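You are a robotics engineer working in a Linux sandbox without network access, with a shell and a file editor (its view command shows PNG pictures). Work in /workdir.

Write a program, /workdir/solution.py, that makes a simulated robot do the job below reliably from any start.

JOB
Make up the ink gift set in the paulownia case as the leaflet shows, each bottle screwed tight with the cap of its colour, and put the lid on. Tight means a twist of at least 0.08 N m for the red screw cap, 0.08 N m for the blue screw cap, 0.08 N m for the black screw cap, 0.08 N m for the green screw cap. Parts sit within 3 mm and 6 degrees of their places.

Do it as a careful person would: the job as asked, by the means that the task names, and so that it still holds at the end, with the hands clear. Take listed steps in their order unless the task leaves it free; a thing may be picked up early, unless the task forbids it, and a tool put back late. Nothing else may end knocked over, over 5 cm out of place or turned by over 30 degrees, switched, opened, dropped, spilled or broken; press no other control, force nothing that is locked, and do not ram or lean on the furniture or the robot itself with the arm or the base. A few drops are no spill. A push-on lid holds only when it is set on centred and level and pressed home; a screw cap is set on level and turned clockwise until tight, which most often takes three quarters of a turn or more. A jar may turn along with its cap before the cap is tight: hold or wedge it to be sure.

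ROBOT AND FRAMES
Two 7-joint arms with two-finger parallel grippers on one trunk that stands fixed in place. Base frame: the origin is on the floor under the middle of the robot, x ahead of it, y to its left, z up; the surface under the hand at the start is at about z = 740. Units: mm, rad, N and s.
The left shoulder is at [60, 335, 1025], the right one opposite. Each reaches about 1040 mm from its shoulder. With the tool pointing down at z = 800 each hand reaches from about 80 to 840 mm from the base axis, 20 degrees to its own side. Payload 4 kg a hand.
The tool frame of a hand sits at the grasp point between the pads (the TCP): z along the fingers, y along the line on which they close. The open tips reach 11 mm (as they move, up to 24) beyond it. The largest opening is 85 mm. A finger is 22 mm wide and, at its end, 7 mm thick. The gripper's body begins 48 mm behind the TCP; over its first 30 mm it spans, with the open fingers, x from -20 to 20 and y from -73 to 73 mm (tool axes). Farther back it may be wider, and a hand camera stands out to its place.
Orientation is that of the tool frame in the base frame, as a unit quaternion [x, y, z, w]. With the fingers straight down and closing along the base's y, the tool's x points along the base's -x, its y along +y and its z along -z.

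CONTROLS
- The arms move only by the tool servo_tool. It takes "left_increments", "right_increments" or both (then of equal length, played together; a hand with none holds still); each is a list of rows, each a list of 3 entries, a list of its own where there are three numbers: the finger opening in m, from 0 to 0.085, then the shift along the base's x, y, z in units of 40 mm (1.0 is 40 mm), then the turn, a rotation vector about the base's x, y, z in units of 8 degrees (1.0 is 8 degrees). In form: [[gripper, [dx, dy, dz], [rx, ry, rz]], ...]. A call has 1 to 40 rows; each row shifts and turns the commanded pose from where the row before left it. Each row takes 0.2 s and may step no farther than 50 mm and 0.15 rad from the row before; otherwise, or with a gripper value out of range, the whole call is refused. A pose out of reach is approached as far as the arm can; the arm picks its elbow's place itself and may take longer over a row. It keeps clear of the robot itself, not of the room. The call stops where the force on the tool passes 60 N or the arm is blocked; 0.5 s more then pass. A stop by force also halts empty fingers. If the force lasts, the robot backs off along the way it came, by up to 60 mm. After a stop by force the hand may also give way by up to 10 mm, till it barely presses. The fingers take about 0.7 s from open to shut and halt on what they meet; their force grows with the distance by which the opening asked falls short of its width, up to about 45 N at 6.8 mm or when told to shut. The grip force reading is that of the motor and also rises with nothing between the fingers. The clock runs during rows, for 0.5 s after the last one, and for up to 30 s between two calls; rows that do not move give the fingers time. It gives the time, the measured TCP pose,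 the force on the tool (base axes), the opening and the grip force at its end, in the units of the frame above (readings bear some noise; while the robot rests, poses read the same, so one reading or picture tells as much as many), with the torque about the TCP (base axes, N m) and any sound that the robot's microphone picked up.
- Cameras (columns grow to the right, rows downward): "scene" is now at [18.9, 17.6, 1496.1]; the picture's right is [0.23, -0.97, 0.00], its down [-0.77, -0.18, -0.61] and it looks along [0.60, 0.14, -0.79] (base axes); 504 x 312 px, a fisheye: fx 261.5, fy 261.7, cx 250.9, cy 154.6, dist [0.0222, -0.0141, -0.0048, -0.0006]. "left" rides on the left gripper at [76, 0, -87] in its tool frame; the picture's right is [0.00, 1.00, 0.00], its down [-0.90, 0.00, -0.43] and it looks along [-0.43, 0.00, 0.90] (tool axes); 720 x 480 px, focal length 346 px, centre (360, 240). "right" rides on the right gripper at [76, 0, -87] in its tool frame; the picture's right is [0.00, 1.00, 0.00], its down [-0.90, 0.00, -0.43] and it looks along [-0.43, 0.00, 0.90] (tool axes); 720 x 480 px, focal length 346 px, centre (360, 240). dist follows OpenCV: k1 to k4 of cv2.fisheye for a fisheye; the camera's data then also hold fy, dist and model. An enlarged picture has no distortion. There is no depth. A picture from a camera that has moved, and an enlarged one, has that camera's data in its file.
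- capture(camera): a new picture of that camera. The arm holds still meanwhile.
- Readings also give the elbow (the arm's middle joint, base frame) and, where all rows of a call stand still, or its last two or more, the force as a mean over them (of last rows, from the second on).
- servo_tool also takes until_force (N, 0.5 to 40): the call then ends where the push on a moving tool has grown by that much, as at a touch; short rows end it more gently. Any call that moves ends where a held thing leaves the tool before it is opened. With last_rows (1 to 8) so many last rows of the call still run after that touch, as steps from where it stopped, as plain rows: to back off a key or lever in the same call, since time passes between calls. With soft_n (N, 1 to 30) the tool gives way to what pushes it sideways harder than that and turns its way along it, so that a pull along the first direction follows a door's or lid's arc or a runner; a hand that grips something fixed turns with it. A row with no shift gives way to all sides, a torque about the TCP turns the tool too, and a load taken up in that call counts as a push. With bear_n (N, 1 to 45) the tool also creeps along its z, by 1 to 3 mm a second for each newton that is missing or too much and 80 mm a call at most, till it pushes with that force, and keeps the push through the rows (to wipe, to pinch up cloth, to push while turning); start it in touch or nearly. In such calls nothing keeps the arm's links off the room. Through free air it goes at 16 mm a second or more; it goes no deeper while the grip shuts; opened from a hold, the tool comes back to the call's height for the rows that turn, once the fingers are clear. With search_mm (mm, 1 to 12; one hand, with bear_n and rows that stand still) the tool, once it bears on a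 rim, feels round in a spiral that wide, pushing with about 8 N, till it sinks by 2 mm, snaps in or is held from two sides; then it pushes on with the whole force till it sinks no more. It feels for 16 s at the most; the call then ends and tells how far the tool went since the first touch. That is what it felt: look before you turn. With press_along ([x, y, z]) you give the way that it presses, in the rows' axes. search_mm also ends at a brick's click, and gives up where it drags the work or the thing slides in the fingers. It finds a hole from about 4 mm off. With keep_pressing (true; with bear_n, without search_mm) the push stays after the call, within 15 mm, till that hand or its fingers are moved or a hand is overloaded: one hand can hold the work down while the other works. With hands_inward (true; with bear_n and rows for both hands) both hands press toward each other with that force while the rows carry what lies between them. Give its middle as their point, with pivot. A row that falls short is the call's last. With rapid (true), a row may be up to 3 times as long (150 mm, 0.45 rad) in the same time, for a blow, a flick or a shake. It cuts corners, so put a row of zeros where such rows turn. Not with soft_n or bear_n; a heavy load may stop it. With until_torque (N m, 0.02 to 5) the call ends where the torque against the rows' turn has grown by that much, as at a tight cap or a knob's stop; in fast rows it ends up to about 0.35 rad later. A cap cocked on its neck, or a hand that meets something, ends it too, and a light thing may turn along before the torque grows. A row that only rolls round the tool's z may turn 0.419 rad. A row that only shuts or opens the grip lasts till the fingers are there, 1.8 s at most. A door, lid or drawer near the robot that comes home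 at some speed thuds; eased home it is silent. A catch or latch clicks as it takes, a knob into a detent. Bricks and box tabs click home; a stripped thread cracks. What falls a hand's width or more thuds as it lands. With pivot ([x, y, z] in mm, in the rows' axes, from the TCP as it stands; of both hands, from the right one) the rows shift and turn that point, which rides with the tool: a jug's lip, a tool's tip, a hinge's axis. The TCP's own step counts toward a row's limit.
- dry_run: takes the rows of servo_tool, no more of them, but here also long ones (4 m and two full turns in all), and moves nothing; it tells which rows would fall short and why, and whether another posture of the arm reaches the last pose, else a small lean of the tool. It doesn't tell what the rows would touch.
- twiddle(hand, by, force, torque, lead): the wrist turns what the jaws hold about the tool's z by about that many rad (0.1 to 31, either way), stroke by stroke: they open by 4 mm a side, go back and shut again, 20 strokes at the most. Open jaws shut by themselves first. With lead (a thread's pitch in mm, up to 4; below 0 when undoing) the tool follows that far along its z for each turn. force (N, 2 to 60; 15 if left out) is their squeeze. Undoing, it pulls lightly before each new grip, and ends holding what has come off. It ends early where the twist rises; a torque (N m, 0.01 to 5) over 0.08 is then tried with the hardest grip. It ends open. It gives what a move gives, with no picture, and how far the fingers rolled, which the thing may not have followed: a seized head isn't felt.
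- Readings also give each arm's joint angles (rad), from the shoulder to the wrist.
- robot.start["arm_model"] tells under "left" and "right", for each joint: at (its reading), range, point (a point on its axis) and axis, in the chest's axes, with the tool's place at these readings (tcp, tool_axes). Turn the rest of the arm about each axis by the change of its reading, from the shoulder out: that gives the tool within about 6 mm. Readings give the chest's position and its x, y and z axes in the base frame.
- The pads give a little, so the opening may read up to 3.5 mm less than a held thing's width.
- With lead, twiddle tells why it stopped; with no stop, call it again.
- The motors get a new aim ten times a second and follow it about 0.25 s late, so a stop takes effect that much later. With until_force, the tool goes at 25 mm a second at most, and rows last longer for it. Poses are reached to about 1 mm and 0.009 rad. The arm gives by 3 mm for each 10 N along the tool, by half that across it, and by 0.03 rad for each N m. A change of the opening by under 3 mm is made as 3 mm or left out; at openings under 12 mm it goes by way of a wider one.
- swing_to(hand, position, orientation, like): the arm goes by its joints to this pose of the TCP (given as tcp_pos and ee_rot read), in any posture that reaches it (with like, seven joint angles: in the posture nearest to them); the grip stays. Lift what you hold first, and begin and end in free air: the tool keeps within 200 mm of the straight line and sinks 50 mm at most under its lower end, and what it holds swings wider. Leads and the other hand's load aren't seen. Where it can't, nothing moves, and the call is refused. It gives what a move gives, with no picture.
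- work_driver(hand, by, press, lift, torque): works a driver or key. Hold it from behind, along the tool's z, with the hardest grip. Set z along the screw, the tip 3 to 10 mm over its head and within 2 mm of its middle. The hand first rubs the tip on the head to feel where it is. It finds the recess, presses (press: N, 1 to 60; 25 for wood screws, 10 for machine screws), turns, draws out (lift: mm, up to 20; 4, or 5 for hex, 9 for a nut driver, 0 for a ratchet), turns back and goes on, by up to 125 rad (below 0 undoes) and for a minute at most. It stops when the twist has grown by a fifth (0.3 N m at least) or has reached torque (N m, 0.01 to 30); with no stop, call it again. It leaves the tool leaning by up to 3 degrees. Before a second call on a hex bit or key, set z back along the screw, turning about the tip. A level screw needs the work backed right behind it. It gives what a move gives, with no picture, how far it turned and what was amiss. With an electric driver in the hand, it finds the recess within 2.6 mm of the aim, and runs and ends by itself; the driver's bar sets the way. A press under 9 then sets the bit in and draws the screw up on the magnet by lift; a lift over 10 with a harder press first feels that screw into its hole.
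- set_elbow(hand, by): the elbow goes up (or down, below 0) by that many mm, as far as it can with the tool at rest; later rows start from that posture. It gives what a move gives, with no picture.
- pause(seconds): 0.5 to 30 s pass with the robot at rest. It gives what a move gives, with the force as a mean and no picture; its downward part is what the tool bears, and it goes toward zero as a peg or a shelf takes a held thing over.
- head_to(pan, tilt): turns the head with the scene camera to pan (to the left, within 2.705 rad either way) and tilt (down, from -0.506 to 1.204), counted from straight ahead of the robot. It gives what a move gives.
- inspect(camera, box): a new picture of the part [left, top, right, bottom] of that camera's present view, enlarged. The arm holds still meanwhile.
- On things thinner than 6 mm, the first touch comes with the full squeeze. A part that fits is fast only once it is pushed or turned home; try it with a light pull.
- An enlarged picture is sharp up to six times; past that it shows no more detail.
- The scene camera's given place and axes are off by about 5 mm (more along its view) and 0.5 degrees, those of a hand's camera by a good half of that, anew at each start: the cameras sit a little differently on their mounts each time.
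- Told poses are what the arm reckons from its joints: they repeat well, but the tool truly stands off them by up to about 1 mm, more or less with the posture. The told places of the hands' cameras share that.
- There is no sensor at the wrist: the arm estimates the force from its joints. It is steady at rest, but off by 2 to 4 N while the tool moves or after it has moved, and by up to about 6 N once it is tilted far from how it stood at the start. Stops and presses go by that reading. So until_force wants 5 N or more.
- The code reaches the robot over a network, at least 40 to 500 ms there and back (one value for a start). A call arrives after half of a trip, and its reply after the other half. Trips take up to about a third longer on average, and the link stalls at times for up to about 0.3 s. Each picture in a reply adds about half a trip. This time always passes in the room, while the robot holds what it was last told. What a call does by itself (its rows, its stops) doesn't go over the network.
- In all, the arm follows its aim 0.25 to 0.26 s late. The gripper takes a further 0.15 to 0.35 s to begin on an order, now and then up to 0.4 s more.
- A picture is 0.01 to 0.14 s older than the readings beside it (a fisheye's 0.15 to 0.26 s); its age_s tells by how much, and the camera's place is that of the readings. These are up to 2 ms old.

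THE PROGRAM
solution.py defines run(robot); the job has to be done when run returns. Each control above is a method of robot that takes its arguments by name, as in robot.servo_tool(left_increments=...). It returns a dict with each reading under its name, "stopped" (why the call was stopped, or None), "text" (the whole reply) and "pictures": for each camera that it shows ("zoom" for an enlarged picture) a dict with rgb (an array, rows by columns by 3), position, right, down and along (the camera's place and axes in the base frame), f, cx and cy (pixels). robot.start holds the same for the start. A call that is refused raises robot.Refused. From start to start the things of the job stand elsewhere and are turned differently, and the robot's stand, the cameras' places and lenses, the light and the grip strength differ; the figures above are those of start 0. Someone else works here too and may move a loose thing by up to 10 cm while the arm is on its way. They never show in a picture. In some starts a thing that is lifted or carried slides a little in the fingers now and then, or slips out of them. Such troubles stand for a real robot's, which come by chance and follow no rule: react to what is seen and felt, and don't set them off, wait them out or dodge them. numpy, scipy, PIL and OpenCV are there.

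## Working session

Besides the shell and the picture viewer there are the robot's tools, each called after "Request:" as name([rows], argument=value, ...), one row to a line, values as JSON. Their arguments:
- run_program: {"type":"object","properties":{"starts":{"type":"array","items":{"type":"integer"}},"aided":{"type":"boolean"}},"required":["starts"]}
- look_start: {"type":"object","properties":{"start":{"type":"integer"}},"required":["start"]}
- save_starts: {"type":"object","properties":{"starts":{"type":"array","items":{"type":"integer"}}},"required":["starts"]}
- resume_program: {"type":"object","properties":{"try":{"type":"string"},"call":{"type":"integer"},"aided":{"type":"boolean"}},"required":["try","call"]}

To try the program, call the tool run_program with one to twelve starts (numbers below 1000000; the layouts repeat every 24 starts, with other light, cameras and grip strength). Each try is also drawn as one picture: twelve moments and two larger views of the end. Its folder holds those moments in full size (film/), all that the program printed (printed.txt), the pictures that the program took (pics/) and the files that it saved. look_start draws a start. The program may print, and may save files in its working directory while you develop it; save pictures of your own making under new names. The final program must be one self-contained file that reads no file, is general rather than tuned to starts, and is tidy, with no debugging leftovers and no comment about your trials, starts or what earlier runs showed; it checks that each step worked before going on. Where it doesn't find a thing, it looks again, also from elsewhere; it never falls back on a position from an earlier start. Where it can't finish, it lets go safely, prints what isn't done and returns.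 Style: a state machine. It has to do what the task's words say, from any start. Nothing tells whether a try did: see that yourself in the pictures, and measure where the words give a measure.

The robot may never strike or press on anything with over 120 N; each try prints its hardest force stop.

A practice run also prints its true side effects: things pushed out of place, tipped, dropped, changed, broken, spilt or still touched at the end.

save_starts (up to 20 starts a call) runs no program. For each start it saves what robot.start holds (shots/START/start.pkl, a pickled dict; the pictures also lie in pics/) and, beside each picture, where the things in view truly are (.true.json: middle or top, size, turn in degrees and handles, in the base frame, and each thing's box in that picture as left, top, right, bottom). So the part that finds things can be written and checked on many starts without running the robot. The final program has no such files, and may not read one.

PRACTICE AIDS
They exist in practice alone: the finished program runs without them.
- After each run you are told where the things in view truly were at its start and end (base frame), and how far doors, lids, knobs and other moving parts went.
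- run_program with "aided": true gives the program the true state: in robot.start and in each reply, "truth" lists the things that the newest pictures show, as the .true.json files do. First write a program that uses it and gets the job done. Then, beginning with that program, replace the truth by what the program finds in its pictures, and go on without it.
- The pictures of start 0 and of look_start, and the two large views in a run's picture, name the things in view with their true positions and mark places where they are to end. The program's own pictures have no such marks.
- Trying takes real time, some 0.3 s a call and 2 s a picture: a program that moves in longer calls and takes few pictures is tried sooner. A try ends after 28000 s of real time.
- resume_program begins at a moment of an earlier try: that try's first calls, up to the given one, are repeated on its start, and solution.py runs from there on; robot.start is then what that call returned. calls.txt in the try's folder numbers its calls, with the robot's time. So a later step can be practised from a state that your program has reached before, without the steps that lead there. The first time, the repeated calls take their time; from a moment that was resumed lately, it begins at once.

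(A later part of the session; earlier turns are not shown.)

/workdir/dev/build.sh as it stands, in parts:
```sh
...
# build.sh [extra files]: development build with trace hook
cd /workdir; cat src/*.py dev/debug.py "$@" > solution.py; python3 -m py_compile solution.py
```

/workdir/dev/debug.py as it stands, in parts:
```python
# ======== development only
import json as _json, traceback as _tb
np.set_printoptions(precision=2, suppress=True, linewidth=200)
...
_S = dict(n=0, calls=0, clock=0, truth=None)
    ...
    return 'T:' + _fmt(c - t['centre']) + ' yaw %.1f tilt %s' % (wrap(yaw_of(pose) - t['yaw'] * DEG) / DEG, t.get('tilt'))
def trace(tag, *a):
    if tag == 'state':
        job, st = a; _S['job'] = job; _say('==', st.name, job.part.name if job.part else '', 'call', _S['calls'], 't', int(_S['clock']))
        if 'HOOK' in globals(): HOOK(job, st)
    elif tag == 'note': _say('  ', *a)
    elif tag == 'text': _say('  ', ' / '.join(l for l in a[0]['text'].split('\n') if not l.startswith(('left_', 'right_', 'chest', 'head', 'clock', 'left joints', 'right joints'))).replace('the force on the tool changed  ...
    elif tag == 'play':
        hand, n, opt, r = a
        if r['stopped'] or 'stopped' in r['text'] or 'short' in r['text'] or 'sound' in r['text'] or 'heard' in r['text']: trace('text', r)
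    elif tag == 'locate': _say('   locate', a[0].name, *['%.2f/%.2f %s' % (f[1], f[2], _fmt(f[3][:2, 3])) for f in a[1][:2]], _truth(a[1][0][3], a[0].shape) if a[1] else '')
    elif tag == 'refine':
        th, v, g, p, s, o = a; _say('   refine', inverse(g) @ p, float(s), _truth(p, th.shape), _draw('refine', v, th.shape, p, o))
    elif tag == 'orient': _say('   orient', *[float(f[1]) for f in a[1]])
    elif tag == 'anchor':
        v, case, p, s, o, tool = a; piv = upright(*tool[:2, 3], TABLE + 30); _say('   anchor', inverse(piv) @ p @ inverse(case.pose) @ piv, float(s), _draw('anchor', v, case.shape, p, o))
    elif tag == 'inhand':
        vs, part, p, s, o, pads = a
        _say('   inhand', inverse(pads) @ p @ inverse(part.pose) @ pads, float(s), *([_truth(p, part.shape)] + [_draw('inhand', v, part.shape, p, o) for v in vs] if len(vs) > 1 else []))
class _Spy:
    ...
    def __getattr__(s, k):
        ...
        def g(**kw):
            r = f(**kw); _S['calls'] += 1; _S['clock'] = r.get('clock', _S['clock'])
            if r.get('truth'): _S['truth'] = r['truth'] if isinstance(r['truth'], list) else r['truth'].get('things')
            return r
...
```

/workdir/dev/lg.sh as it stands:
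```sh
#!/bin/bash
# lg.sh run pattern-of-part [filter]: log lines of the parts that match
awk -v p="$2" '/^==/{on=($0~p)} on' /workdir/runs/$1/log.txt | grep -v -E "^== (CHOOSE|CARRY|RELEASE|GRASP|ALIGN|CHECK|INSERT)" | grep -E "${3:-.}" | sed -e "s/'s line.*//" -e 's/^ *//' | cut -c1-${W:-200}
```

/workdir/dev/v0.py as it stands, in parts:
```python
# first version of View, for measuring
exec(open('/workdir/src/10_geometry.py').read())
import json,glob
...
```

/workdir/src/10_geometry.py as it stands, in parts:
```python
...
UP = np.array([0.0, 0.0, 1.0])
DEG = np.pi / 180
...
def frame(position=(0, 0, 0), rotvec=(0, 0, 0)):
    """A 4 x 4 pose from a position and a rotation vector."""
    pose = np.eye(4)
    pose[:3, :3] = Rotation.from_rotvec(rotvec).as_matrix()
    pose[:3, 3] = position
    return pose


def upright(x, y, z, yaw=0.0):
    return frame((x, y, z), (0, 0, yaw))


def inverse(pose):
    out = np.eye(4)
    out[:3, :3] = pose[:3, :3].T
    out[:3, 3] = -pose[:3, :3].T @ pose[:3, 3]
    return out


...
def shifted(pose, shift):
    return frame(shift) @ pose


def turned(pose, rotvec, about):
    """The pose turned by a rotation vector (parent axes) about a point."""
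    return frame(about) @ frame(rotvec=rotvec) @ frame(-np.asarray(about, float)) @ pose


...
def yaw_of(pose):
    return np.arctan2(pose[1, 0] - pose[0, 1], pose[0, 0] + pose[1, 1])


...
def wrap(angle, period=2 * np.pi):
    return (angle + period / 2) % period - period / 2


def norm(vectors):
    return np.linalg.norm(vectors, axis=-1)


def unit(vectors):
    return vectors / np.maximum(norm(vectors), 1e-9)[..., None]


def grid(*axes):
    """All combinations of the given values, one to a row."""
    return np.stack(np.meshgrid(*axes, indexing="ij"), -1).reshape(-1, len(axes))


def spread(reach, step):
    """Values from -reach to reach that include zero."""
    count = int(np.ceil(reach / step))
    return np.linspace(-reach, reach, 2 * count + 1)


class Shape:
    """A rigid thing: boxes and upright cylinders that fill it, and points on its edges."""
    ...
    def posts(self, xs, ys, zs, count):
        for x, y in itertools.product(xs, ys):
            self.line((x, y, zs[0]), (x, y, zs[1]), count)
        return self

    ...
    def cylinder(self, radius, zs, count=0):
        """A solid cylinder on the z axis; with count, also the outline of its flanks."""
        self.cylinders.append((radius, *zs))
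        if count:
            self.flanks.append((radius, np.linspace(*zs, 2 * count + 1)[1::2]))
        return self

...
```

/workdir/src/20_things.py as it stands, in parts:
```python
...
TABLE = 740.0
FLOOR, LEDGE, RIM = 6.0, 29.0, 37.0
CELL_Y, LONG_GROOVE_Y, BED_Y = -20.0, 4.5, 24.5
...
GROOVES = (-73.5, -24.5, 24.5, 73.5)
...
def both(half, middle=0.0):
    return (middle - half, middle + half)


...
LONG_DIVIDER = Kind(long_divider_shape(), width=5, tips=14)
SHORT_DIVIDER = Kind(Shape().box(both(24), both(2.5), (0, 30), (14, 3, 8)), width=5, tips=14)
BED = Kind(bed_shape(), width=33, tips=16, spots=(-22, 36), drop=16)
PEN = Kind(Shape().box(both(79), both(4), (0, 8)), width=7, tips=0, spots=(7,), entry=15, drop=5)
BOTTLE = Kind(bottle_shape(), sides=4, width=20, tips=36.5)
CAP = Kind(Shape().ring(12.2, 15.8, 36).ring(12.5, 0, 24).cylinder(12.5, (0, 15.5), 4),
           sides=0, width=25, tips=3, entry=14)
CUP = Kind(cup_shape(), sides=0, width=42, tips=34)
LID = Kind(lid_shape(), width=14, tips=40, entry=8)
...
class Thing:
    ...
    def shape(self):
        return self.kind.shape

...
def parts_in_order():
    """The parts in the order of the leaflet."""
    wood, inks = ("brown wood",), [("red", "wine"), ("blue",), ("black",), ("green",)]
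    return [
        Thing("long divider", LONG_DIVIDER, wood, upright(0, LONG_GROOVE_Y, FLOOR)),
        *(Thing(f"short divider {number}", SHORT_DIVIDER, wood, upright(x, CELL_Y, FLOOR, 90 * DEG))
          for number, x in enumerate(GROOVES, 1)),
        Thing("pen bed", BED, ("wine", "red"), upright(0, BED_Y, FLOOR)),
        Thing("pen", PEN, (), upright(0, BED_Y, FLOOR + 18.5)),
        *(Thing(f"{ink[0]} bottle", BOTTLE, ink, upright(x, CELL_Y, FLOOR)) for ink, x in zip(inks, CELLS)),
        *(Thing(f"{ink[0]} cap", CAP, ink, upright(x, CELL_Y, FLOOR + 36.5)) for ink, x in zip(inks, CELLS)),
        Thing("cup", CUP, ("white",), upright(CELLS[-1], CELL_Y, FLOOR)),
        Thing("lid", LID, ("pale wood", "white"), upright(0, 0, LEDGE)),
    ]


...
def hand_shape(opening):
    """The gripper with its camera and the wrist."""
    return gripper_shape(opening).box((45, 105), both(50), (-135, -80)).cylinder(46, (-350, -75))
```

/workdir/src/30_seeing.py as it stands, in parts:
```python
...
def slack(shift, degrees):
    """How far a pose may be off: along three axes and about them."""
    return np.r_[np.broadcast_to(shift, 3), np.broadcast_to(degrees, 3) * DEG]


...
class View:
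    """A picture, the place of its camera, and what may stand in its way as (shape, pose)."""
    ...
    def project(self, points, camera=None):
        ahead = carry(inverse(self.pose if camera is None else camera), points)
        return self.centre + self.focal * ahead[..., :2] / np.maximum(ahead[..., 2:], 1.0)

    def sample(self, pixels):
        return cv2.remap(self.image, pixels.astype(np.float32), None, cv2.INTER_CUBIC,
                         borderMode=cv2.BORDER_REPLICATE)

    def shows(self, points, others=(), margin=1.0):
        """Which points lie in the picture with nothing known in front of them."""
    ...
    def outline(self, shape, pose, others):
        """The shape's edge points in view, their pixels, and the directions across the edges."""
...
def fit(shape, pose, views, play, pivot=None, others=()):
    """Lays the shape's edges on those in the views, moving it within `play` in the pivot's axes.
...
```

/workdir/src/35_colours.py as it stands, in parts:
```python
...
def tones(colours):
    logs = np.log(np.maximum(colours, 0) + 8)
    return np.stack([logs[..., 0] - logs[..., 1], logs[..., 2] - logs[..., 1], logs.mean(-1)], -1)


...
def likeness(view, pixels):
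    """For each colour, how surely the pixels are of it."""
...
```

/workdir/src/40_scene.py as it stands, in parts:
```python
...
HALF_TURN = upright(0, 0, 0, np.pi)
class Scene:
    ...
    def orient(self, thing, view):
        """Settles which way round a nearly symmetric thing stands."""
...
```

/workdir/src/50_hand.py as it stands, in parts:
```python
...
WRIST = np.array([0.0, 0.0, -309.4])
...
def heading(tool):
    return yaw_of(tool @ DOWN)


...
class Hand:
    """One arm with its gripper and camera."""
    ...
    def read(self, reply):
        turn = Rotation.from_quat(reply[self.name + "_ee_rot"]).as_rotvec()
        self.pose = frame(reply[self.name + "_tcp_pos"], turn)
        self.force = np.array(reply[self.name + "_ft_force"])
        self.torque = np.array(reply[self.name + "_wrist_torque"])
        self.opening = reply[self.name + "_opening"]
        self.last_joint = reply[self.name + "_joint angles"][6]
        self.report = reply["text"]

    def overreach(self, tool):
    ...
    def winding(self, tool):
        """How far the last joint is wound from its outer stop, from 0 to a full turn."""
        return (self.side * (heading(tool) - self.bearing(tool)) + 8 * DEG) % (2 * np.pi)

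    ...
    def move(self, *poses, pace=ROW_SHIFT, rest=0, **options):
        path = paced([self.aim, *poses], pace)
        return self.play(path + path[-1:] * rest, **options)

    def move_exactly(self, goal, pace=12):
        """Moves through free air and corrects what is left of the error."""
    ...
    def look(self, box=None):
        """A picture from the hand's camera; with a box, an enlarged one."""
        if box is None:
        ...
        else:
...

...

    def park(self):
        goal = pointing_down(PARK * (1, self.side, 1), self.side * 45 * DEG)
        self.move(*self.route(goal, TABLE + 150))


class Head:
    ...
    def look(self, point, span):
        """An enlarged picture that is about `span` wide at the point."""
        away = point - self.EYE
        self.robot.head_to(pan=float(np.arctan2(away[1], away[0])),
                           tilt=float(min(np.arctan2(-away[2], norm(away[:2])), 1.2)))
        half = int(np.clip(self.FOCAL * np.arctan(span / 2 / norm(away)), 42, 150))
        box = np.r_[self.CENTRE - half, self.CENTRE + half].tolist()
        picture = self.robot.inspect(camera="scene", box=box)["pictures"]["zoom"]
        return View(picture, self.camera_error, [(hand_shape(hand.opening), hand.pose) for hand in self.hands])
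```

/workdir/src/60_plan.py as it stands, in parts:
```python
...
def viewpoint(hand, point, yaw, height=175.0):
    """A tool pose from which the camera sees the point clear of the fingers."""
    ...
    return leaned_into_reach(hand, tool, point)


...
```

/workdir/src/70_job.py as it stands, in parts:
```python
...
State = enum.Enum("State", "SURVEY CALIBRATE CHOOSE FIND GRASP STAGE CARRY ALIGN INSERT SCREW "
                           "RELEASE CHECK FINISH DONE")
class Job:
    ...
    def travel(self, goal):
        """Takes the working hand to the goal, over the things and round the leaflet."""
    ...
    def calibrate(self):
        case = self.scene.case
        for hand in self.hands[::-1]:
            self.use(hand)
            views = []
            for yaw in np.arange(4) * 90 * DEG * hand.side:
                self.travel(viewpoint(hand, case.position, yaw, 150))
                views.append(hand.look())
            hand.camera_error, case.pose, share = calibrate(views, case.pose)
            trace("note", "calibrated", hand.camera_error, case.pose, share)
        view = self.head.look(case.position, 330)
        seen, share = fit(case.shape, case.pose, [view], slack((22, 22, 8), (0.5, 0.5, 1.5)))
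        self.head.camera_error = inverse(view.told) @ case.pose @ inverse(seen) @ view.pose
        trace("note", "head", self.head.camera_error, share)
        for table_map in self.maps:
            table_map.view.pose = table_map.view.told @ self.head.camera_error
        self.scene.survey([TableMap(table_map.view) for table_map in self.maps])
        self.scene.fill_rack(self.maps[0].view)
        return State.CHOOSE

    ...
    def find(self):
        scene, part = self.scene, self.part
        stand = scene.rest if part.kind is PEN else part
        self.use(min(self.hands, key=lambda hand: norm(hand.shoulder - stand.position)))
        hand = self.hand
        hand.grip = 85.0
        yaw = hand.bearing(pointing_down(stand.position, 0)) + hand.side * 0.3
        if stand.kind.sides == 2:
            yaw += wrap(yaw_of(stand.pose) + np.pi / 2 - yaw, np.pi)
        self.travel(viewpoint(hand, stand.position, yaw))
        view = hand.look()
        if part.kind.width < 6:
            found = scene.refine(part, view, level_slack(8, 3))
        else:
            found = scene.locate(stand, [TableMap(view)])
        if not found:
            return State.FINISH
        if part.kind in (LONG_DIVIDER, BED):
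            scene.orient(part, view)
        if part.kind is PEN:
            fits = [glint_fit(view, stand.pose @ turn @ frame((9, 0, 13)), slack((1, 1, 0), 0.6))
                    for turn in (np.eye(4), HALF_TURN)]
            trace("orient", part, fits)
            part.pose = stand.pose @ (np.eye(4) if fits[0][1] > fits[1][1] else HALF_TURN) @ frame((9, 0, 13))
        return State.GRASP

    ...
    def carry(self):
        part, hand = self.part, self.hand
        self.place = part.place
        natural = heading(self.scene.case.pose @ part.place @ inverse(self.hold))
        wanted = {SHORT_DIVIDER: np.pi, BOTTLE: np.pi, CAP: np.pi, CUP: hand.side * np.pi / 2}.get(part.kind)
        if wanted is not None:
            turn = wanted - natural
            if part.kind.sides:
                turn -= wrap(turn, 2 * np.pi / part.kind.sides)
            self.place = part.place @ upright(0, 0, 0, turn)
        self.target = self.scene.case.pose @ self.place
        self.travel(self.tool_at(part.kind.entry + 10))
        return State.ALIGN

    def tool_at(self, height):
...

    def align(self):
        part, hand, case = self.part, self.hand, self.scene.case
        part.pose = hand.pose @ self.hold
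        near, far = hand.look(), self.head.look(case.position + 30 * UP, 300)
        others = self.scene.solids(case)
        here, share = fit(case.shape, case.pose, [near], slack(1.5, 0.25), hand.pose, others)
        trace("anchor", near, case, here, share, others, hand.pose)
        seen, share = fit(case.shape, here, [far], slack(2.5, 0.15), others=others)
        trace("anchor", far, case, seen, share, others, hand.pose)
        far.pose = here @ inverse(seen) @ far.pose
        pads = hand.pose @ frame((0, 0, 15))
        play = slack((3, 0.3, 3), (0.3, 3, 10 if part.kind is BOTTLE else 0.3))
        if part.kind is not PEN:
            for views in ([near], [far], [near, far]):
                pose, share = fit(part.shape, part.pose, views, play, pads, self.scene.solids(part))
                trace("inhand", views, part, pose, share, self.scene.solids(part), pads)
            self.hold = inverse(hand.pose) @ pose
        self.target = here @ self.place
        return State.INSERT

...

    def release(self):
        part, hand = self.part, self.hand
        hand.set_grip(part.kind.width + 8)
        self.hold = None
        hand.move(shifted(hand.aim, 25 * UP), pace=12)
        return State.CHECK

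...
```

```bash
cd /workdir
python3 - <<'E'
import re
def sub(f,a,b,c=1):
    s=open(f).read(); assert a in s,(f,a); open(f,'w').write(s.replace(a,b))
def cut(f,a,b,new):
    s=open(f).read(); i=s.index(a); j=s.index(b,i); open(f,'w').write(s[:i]+new+s[j:])
sub('src/20_things.py','FLOOR, LEDGE, RIM = 6.0, 29.0, 37.0','FLOOR, LEDGE, RIM = 5.0, 28.0, 36.0')
sub('src/20_things.py','FLOOR + 36.5','FLOOR + 37.7')
sub('src/20_things.py','sides=0, width=25, tips=3, entry=14','sides=0, width=25, tips=3, entry=13, drop=6.2')
sub('src/20_things.py','FLOOR + 18.5','FLOOR + 18')
sub('src/50_hand.py','''        self.report = reply["text"]
''','''        self.elbow = np.array(reply[self.name + "_elbow"])
        self.report = reply["text"]

    def solids(self):
        """The hand, the forearm and the upper arm as (shape, pose)."""
        solids = [(hand_shape(self.opening), self.pose)]
        for end in (carry(self.pose, WRIST), self.shoulder):
            turn = Rotation.align_vectors([end - self.elbow], [UP])[0].as_rotvec()
            solids.append((Shape().cylinder(65, (-60, norm(end - self.elbow) + 50)), frame(self.elbow, turn)))
        return solids
''')
sub('src/50_hand.py','''    def park(self):''','''    def spread_elbow(self):
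        """Swings the elbow outward, where it doesn't block the head's view."""
        axis = unit(carry(self.pose, WRIST) - self.shoulder)
        bend = np.cross(axis, np.cross(self.elbow - self.shoulder, axis))
        swivel = np.arctan2(self.side * np.cross(axis, bend)[2], bend[2])
        wanted = 65 * DEG - 0.2 * self.winding(self.pose)
        if 2 * DEG < swivel < wanted - 15 * DEG:
            self.read(self.robot.set_elbow(hand=self.name, by=norm(bend) * (np.cos(wanted) - np.cos(swivel))))
            self.aim = self.pose

    def park(self):''')
sub('src/50_hand.py','[(hand_shape(hand.opening), hand.pose) for hand in self.hands]','[solid for hand in self.hands for solid in hand.solids()]')

open('src/37_marks.py','w').write('''# ---------------------------------------------------------------- telling front from back

def groove_evidence(view, pose):
    """Above zero where the long divider's front shows its grooves."""
    edginess = []
    for aside in (0, 12):
        lines = Shape()
        for groove in GROOVES:
            lines.posts(both(2.8, groove + aside), [-2.5], (2, 28), 8)
        _, pixels, normals = view.outline(lines, pose, ())
        edginess.append(view.edginess(pixels, normals).sum() / max(len(pixels), 1))
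    return edginess[0] - edginess[1] - 0.1


def label_evidence(view, pose):
    """Above zero where the bottle's front shows its label."""
    points = carry(pose, grid(spread(13, 1), [-21.6], np.arange(10, 25)))
    colours = likeness(view, view.project(points)[None])
    shown = view.shows(points)
    return (colours["white"] + colours["pale wood"])[0, shown].sum() / max(shown.sum(), 40) - 0.4


def brand_evidence(view, pose):
    """Above zero where the lid's brand mark is on its left, so that it reads from the front."""
    busy = []
    for middle in (-85, 85):
        points = carry(pose, np.concatenate(np.meshgrid(middle + spread(32, 1), spread(36, 1), [38]), -1))
        light = tones(view.sample(view.project(points)))[..., 2]
        strokes = cv2.morphologyEx(light, cv2.MORPH_BLACKHAT, np.ones((1, 7)))
        busy.append(strokes.ravel()[view.shows(points.reshape(-1, 3))].sum())
    return (busy[0] - busy[1]) / (sum(busy) + 1e-6)


FRONT_EVIDENCE = {LONG_DIVIDER: groove_evidence, BOTTLE: label_evidence}


''')

J='src/70_job.py'
sub(J,'''                self.travel(viewpoint(hand, case.position, yaw, 150))
''','''                self.travel(viewpoint(hand, case.position, yaw, 150))
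                hand.spread_elbow()
''')
sub(J,'''        self.travel(viewpoint(hand, stand.position, yaw))
''','''        self.travel(viewpoint(hand, stand.position, yaw))
        hand.spread_elbow()
''')
sub(J,'''        if part.kind in (LONG_DIVIDER, BED):
            scene.orient(part, view)
''','''        if part.kind is BED:
            scene.orient(part, view)
        if part.kind is LID:
            trace("note", "brand", brand_evidence(view, part.pose))
            if brand_evidence(view, part.pose) < 0:
                part.pose = part.pose @ HALF_TURN
''')
cut(J,'    def align(self):','    def release(self):','''    def sight(self):
        """Measures the case and the held part together, with the hand's camera and the head's."""
        part, hand, case = self.part, self.hand, self.scene.case
        part.pose = hand.pose @ self.hold
        near, far = hand.look(), self.head.look(case.position + 30 * UP, 300)
        others = self.scene.solids(case)
        here, share = fit(case.shape, case.pose, [near], slack((4, 4, 1.5), (0.2, 0.2, 2)), hand.pose, others)
        trace("anchor", near, case, here, share, others, hand.pose)
        seen, share = fit(case.shape, here, [far], slack((3, 3, 1.5), 0.15), others=others)
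        trace("anchor", far, case, seen, share, others, hand.pose)
        far.pose = here @ inverse(seen) @ far.pose
        pads = hand.pose @ frame((0, 0, 15))
        twist = 8 if part.kind is BOTTLE else 0.3
        if part.kind is not PEN:
            fits = []
            for play in (slack((0.7, 1, 0.5), (0.3, 0.3, min(twist, 1))), slack((6, 1, 6), (0.3, 5, twist))):
                fits.append(fit(part.shape, part.pose, [near, far], play, pads, self.scene.solids(part)))
                trace("inhand", [near, far], part, *fits[-1], self.scene.solids(part), pads)
            (steady, steady_share), (slid, slid_share) = fits
            part.pose = slid if slid_share > steady_share + 0.06 else steady
            self.hold = inverse(hand.pose) @ part.pose
        self.target = here @ self.place
        case.pose = upright(*here[:2, 3], TABLE, yaw_of(here))
        return far

    def align(self):
        part = self.part
        for _ in range(part.kind.sides or 1):
            view = self.sight()
            if part.kind not in FRONT_EVIDENCE:
                break
            evidence = FRONT_EVIDENCE[part.kind](view, part.pose)
            trace("note", "front", float(evidence))
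            if evidence > 0:
                break
            self.hold = self.hold @ upright(0, 0, 0, 2 * np.pi / part.kind.sides)
            self.place = part.place
            self.target = self.scene.case.pose @ self.place
            self.travel(self.tool_at(part.kind.entry + 10))
        return State.INSERT

    def height(self):
        """How far the highest corner of the held part is above where it belongs."""
        hull = self.part.shape.hull()
        return (carry(inverse(self.target) @ self.hand.pose @ self.hold, hull) - hull)[:, 2].max()

    def wiggle(self, tool, radius):
        """Rubs the part round in small circles, turning it a little to and fro."""
        poses = []
        twist = radius / max(norm(self.part.shape.hull()[:, :2]).max(), 40)
        for angle in np.arange(16) * np.pi / 4:
            pose = shifted(tool, radius * np.array([np.cos(angle), np.sin(angle), 0]))
            poses.append(turned(pose, UP * twist * np.sin(1.5 * angle), pose[:3, 3]))
        self.hand.play(poses + [tool] * 3)

    def where(self, tag):
        hand = self.hand
        trace("note", tag, self.height(), inverse(self.target) @ hand.pose @ self.hold, hand.force, hand.torque)

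    def enter(self):
        part, hand = self.part, self.hand
        entry, long = part.kind.entry, part.kind in (LONG_DIVIDER, BED, LID)
        hand.move_exactly(self.tool_at(entry + 3), 5)
        radii = iter((0.9, 1.2, 0.9, 1.6, 1.2))
        while self.height() > max(entry - 6, part.kind.drop + 1):
            goal = min(self.height(), entry) - 3.5
            hand.move(self.tool_at(goal), pace=2, rest=2)
            if long:
                self.sight()
            self.where("dip")
            if self.height() > max(goal + 1.5, part.kind.drop + 1):
                radius = next(radii, None)
                if radius is None:
                    return False
                self.wiggle(self.tool_at(self.height() - 2.5), radius)
                if long:
                    self.sight()
                self.where("wiggled")
        return True

    def insert(self):
        part, hand = self.part, self.hand
        if not self.enter():
            hand.move(self.tool_at(part.kind.entry + 10), pace=4, rest=2)
            self.retries = getattr(self, "retries", 0) + 1
            return State.ALIGN if self.retries < 4 else State.FINISH
        if part.kind is CAP:
            return State.SCREW
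        hand.move(self.tool_at(part.kind.drop - (0 if part.kind.drop else 3)), pace=6, until_force=15)
        self.where("down")
        return State.RELEASE

    def screw(self):
        return State.RELEASE

''')
cut(J,'        self.place = part.place\n        natural','        self.target = self.scene.case.pose @ self.place\n        self.travel(self.tool_at(part.kind.entry + 10))\n        return State.ALIGN','''        self.place = part.place
        natural = heading(self.scene.case.pose @ part.place @ inverse(self.hold))
        wanted = {SHORT_DIVIDER: np.pi, BOTTLE: np.pi, CAP: np.pi, CUP: hand.side * np.pi / 2}.get(part.kind)
        if wanted is not None:
            turn = wanted - natural
            if part.kind.sides:
                turn -= wrap(turn, 2 * np.pi / part.kind.sides)
            self.hold = self.hold @ upright(0, 0, 0, -turn)
''')
D='dev/debug.py'
sub(D,"        if 'HOOK' in globals(): HOOK(job, st)","""        _pk.dump(dict(things=[(t.pose, t.packed) for t in job.scene.things], hands=[(h.camera_error, h.aim, h.grip) for h in job.hands], head=job.head.camera_error,
                      hand=job.hand and job.hand.name, part=job.part and job.part.name, state=st.name, extra={k: v for k, v in vars(job).items() if isinstance(v, np.ndarray)}, moved=_S.get('moved')), open('state%03d.pkl' % _S['calls'], 'wb'))
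        if 'HOOK' in globals(): HOOK(job, st)""")
sub(D,"import json as _json,","import pickle as _pk,")
sub(D,"            if r.get('truth')","            if 'left_tcp_pos' in r: _S['moved'] = _S['calls']\n            if r.get('truth')")
sub(D,"def trace(tag, *a):","""_dumpf = open('fits.pkl', 'wb')
_View0 = View.__init__
def _View1(s, *a): _View0(s, *a); s.call = _S['calls']
View.__init__ = _View1
def _plain(o): return [(sh.boxes, sh.cylinders, p) for sh, p in o]
def _dump(tag, name, vs, guess, pose, others, pivot=None):
    _pk.dump(dict(tag=tag, name=name, views=[(v.call, v.pose, _plain(v.hiders)) for v in vs], guess=guess, pose=pose, others=_plain(others), pivot=pivot, truth=_S['truth']), _dumpf); _dumpf.flush()
def trace(tag, *a):
    if tag == 'refine': _dump(tag, a[0].name, [a[1]], a[2], a[3], a[5])
    if tag == 'anchor': _dump(tag, 'case', [a[0]], a[1].pose, a[2], a[4], a[5])
    if tag == 'inhand': _dump(tag, a[1].name, a[0], a[1].pose, a[2], a[4], a[5])""")
E
cat > dev/ed.py <<'E'
def sub(f,a,b):
    s=open(f).read(); assert a in s,(f,a); open(f,'w').write(s.replace(a,b))
def cut(f,a,b,new):
    s=open(f).read(); i=s.index(a); j=s.index(b,i) if b else len(s); open(f,'w').write(s[:i]+new+s[j:])
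G,T,V,C,M,S,H,P,J,D='src/10_geometry.py','src/20_things.py','src/30_seeing.py','src/35_colours.py','src/37_marks.py','src/40_scene.py','src/50_hand.py','src/60_plan.py','src/70_job.py','dev/debug.py'
E
cat > dev/x_stop.py <<'E'
def HOOK(job, st):
    if st is State.SCREW: raise RuntimeError('stop')
E
dev/build.sh dev/x_stop.py
```

```text
(no output)
```

Request:
run_program(starts=[9,22,16], aided=true)

```text
start 9: the program ran to its end; ended at 752 s after 338 calls; force stops 0; side effects: gs red cap is still touched; picture: runs/012_start9/film.png
truly, at the start (base frame, mm): long divider middle [735.0, 384.0, 763.0], turned -92.0 degrees; short divider middle [695.0, 476.0, 763.0], turned -2.0 degrees; short divider middle [693.0, 416.0, 763.0], turned -2.0 degrees; short divider middle [690.0, 356.0, 763.0], turned -2.0 degrees; short divider middle [688.0, 296.0, 763.0], turned -2.0 degrees; square red ink bottle middle [670.0, 199.0, 765.0], turned 38.0 degrees; square blue ink bottle middle [560.0, 394.0, 765.0], turned -8.0 degrees; square black ink bottle middle [554.0, 528.0, 765.0], turned -62.0 degrees; square green ink bottle middle [560.0, 333.0, 765.0], turned -2.0 degrees; porcelain rinse cup middle [754.0, 38.0, 764.0], turned -35.0 degrees; flocked pen bed middle [326.0, -296.0, 752.0], turned 127.0 degrees; gift glass pen middle [667.0, 33.0, 757.0], turned -105.0 degrees; paulownia case lid middle [732.0, -317.0, 766.0], turned -107.0 degrees; red screw cap middle [444.0, -301.0, 748.0], turned 46.0 degrees; blue screw cap middle [686.0, -78.0, 748.0], turned -30.0 degrees; black screw cap middle [453.0, 21.0, 748.0], turned -157.0 degrees
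truly, at the end (base frame, mm): long divider middle [559.0, 96.0, 760.0], turned -89.0 degrees; short divider middle [533.0, 169.0, 760.0], turned 0.0 degrees; short divider middle [534.0, 120.0, 760.0], turned 1.0 degrees; short divider middle [534.0, 71.0, 760.0], turned 0.0 degrees; short divider middle [535.0, 22.0, 760.0], turned 1.0 degrees; square red ink bottle middle [533.0, 193.0, 771.0], turned -179.0 degrees; square blue ink bottle middle [534.0, 145.0, 770.0], turned 91.0 degrees; square black ink bottle middle [535.0, 95.0, 770.0], turned 90.0 degrees; square green ink bottle middle [535.0, 47.0, 770.0], turned -179.0 degrees; porcelain rinse cup middle [754.0, 38.0, 764.0], turned -35.0 degrees; flocked pen bed middle [578.0, 96.0, 757.0], turned -90.0 degrees; gift glass pen middle [579.0, 95.0, 767.0], turned -12.0 degrees; paulownia case lid middle [732.0, -317.0, 766.0], turned -107.0 degrees; red screw cap middle [533.0, 193.0, 798.0], turned -104.0 degrees; blue screw cap middle [686.0, -78.0, 748.0], turned -30.0 degrees; black screw cap middle [453.0, 21.0, 748.0], turned -157.0 degrees

start 22: the program ran to its end; ended at 507 s after 312 calls; force stops 0; side effects: gs red cap is still touched; picture: runs/012_start22/film.png
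truly, at the start (base frame, mm): long divider middle [802.0, 197.0, 763.0], turned -91.0 degrees; short divider middle [760.0, 288.0, 763.0], turned -1.0 degrees; short divider middle [759.0, 228.0, 763.0], turned -1.0 degrees; short divider middle [758.0, 168.0, 763.0], turned -1.0 degrees; short divider middle [757.0, 108.0, 763.0], turned -1.0 degrees; square red ink bottle middle [537.0, 275.0, 765.0], turned -106.0 degrees; square blue ink bottle middle [676.0, 448.0, 765.0], turned -85.0 degrees; square black ink bottle middle [434.0, 77.0, 765.0], turned 111.0 degrees; square green ink bottle middle [440.0, 253.0, 765.0], turned -82.0 degrees; porcelain rinse cup middle [662.0, -184.0, 764.0], turned -55.0 degrees; flocked pen bed middle [552.0, -280.0, 752.0], turned -94.0 degrees; gift glass pen middle [700.0, -42.0, 757.0], turned -107.0 degrees; paulownia case lid middle [798.0, -396.0, 766.0], turned -106.0 degrees; red screw cap middle [474.0, -351.0, 748.0], turned -175.0 degrees; blue screw cap middle [444.0, -221.0, 748.0], turned 131.0 degrees; black screw cap middle [622.0, -461.0, 748.0], turned -112.0 degrees
truly, at the end (base frame, mm): long divider middle [609.0, -1.0, 760.0], turned -91.0 degrees; short divider middle [586.0, 72.0, 760.0], turned -1.0 degrees; short divider middle [585.0, 23.0, 760.0], turned -1.0 degrees; short divider middle [584.0, -25.0, 760.0], turned 0.0 degrees; short divider middle [759.0, 108.0, 763.0], turned 0.0 degrees; square red ink bottle middle [586.0, 97.0, 770.0], turned -91.0 degrees; square blue ink bottle middle [586.0, 48.0, 770.0], turned -91.0 degrees; square black ink bottle middle [585.0, -1.0, 770.0], turned -91.0 degrees; square green ink bottle middle [584.0, -50.0, 770.0], turned -90.0 degrees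; porcelain rinse cup middle [662.0, -184.0, 764.0], turned -55.0 degrees; flocked pen bed middle [629.0, -3.0, 757.0], turned -91.0 degrees; gift glass pen middle [629.0, -3.0, 767.0], turned -90.0 degrees; paulownia case lid middle [798.0, -396.0, 766.0], turned -106.0 degrees; red screw cap middle [586.0, 97.0, 797.0], turned 35.0 degrees; blue screw cap middle [444.0, -221.0, 748.0], turned 131.0 degrees; green screw cap middle [488.0, -55.0, 748.0], turned 42.0 degrees

start 16: the program ran to its end; ended at 607 s after 348 calls; force stops 0; side effects: gs red cap is still touched; picture: runs/012_start16/film.png
truly, at the start (base frame, mm): long divider middle [766.0, 251.0, 763.0], turned -88.0 degrees; short divider middle [719.0, 340.0, 763.0], turned 2.0 degrees; short divider middle [721.0, 280.0, 763.0], turned 2.0 degrees; short divider middle [723.0, 220.0, 763.0], turned 2.0 degrees; short divider middle [725.0, 160.0, 763.0], turned 2.0 degrees; square red ink bottle middle [689.0, 456.0, 765.0], turned -115.0 degrees; square blue ink bottle middle [429.0, 36.0, 765.0], turned -20.0 degrees; square black ink bottle middle [569.0, 458.0, 765.0], turned 65.0 degrees; square green ink bottle middle [474.0, 470.0, 765.0], turned -105.0 degrees; porcelain rinse cup middle [532.0, -243.0, 764.0], turned -111.0 degrees; flocked pen bed middle [612.0, -226.0, 752.0], turned -99.0 degrees; gift glass pen middle [745.0, -37.0, 757.0], turned -99.0 degrees; paulownia case lid middle [819.0, -281.0, 766.0], turned -7.0 degrees; red screw cap middle [596.0, -378.0, 748.0], turned 109.0 degrees; blue screw cap middle [493.0, 11.0, 748.0], turned 148.0 degrees; black screw cap middle [426.0, -39.0, 748.0], turned -146.0 degrees
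truly, at the end (base frame, mm): long divider middle [609.0, 50.0, 760.0], turned -90.0 degrees; short divider middle [585.0, 123.0, 760.0], turned 0.0 degrees; short divider middle [585.0, 74.0, 760.0], turned 0.0 degrees; short divider middle [585.0, 25.0, 760.0], turned 0.0 degrees; short divider middle [583.0, -24.0, 782.0], turned 0.0 degrees; square red ink bottle middle [584.0, 147.0, 770.0], turned 0.0 degrees; square blue ink bottle middle [585.0, 99.0, 770.0], turned -179.0 degrees; square black ink bottle middle [584.0, 50.0, 770.0], turned -90.0 degrees; square green ink bottle middle [585.0, 0.0, 770.0], turned -90.0 degrees; porcelain rinse cup middle [532.0, -243.0, 764.0], turned -111.0 degrees; flocked pen bed middle [629.0, 50.0, 757.0], turned -90.0 degrees; gift glass pen middle [630.0, 49.0, 767.0], turned -90.0 degrees; paulownia case lid middle [819.0, -281.0, 766.0], turned -7.0 degrees; red screw cap middle [584.0, 147.0, 797.0], turned -72.0 degrees; blue screw cap middle [493.0, 11.0, 748.0], turned 148.0 degrees; black screw cap middle [426.0, -39.0, 748.0], turned -146.0 degrees
```

```bash
cd /workdir && ls && ls src dev && wc -l src/*
```

```text
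__pycache__
dev
pics
runs
shots
solution.py
src
start0
view
dev:
base_explore.py
build.sh
debug.py
ed.py
fitcase.py
fitgen.py
fix1.npy
layout.py
lg.sh
lib.py
mont.py
montage0.py
reach.py
stats.py
t2.py
t3.py
t_cal.py
t_search.py
t_survey.py
v0.py
x_elbow.py
x_stop.py

src:
10_geometry.py
20_things.py
30_seeing.py
35_colours.py
37_marks.py
40_scene.py
50_hand.py
60_plan.py
70_job.py
  184 src/10_geometry.py
  166 src/20_things.py
  182 src/30_seeing.py
  123 src/35_colours.py
   36 src/37_marks.py
   96 src/40_scene.py
  198 src/50_hand.py
   85 src/60_plan.py
  282 src/70_job.py
 1352 total
```

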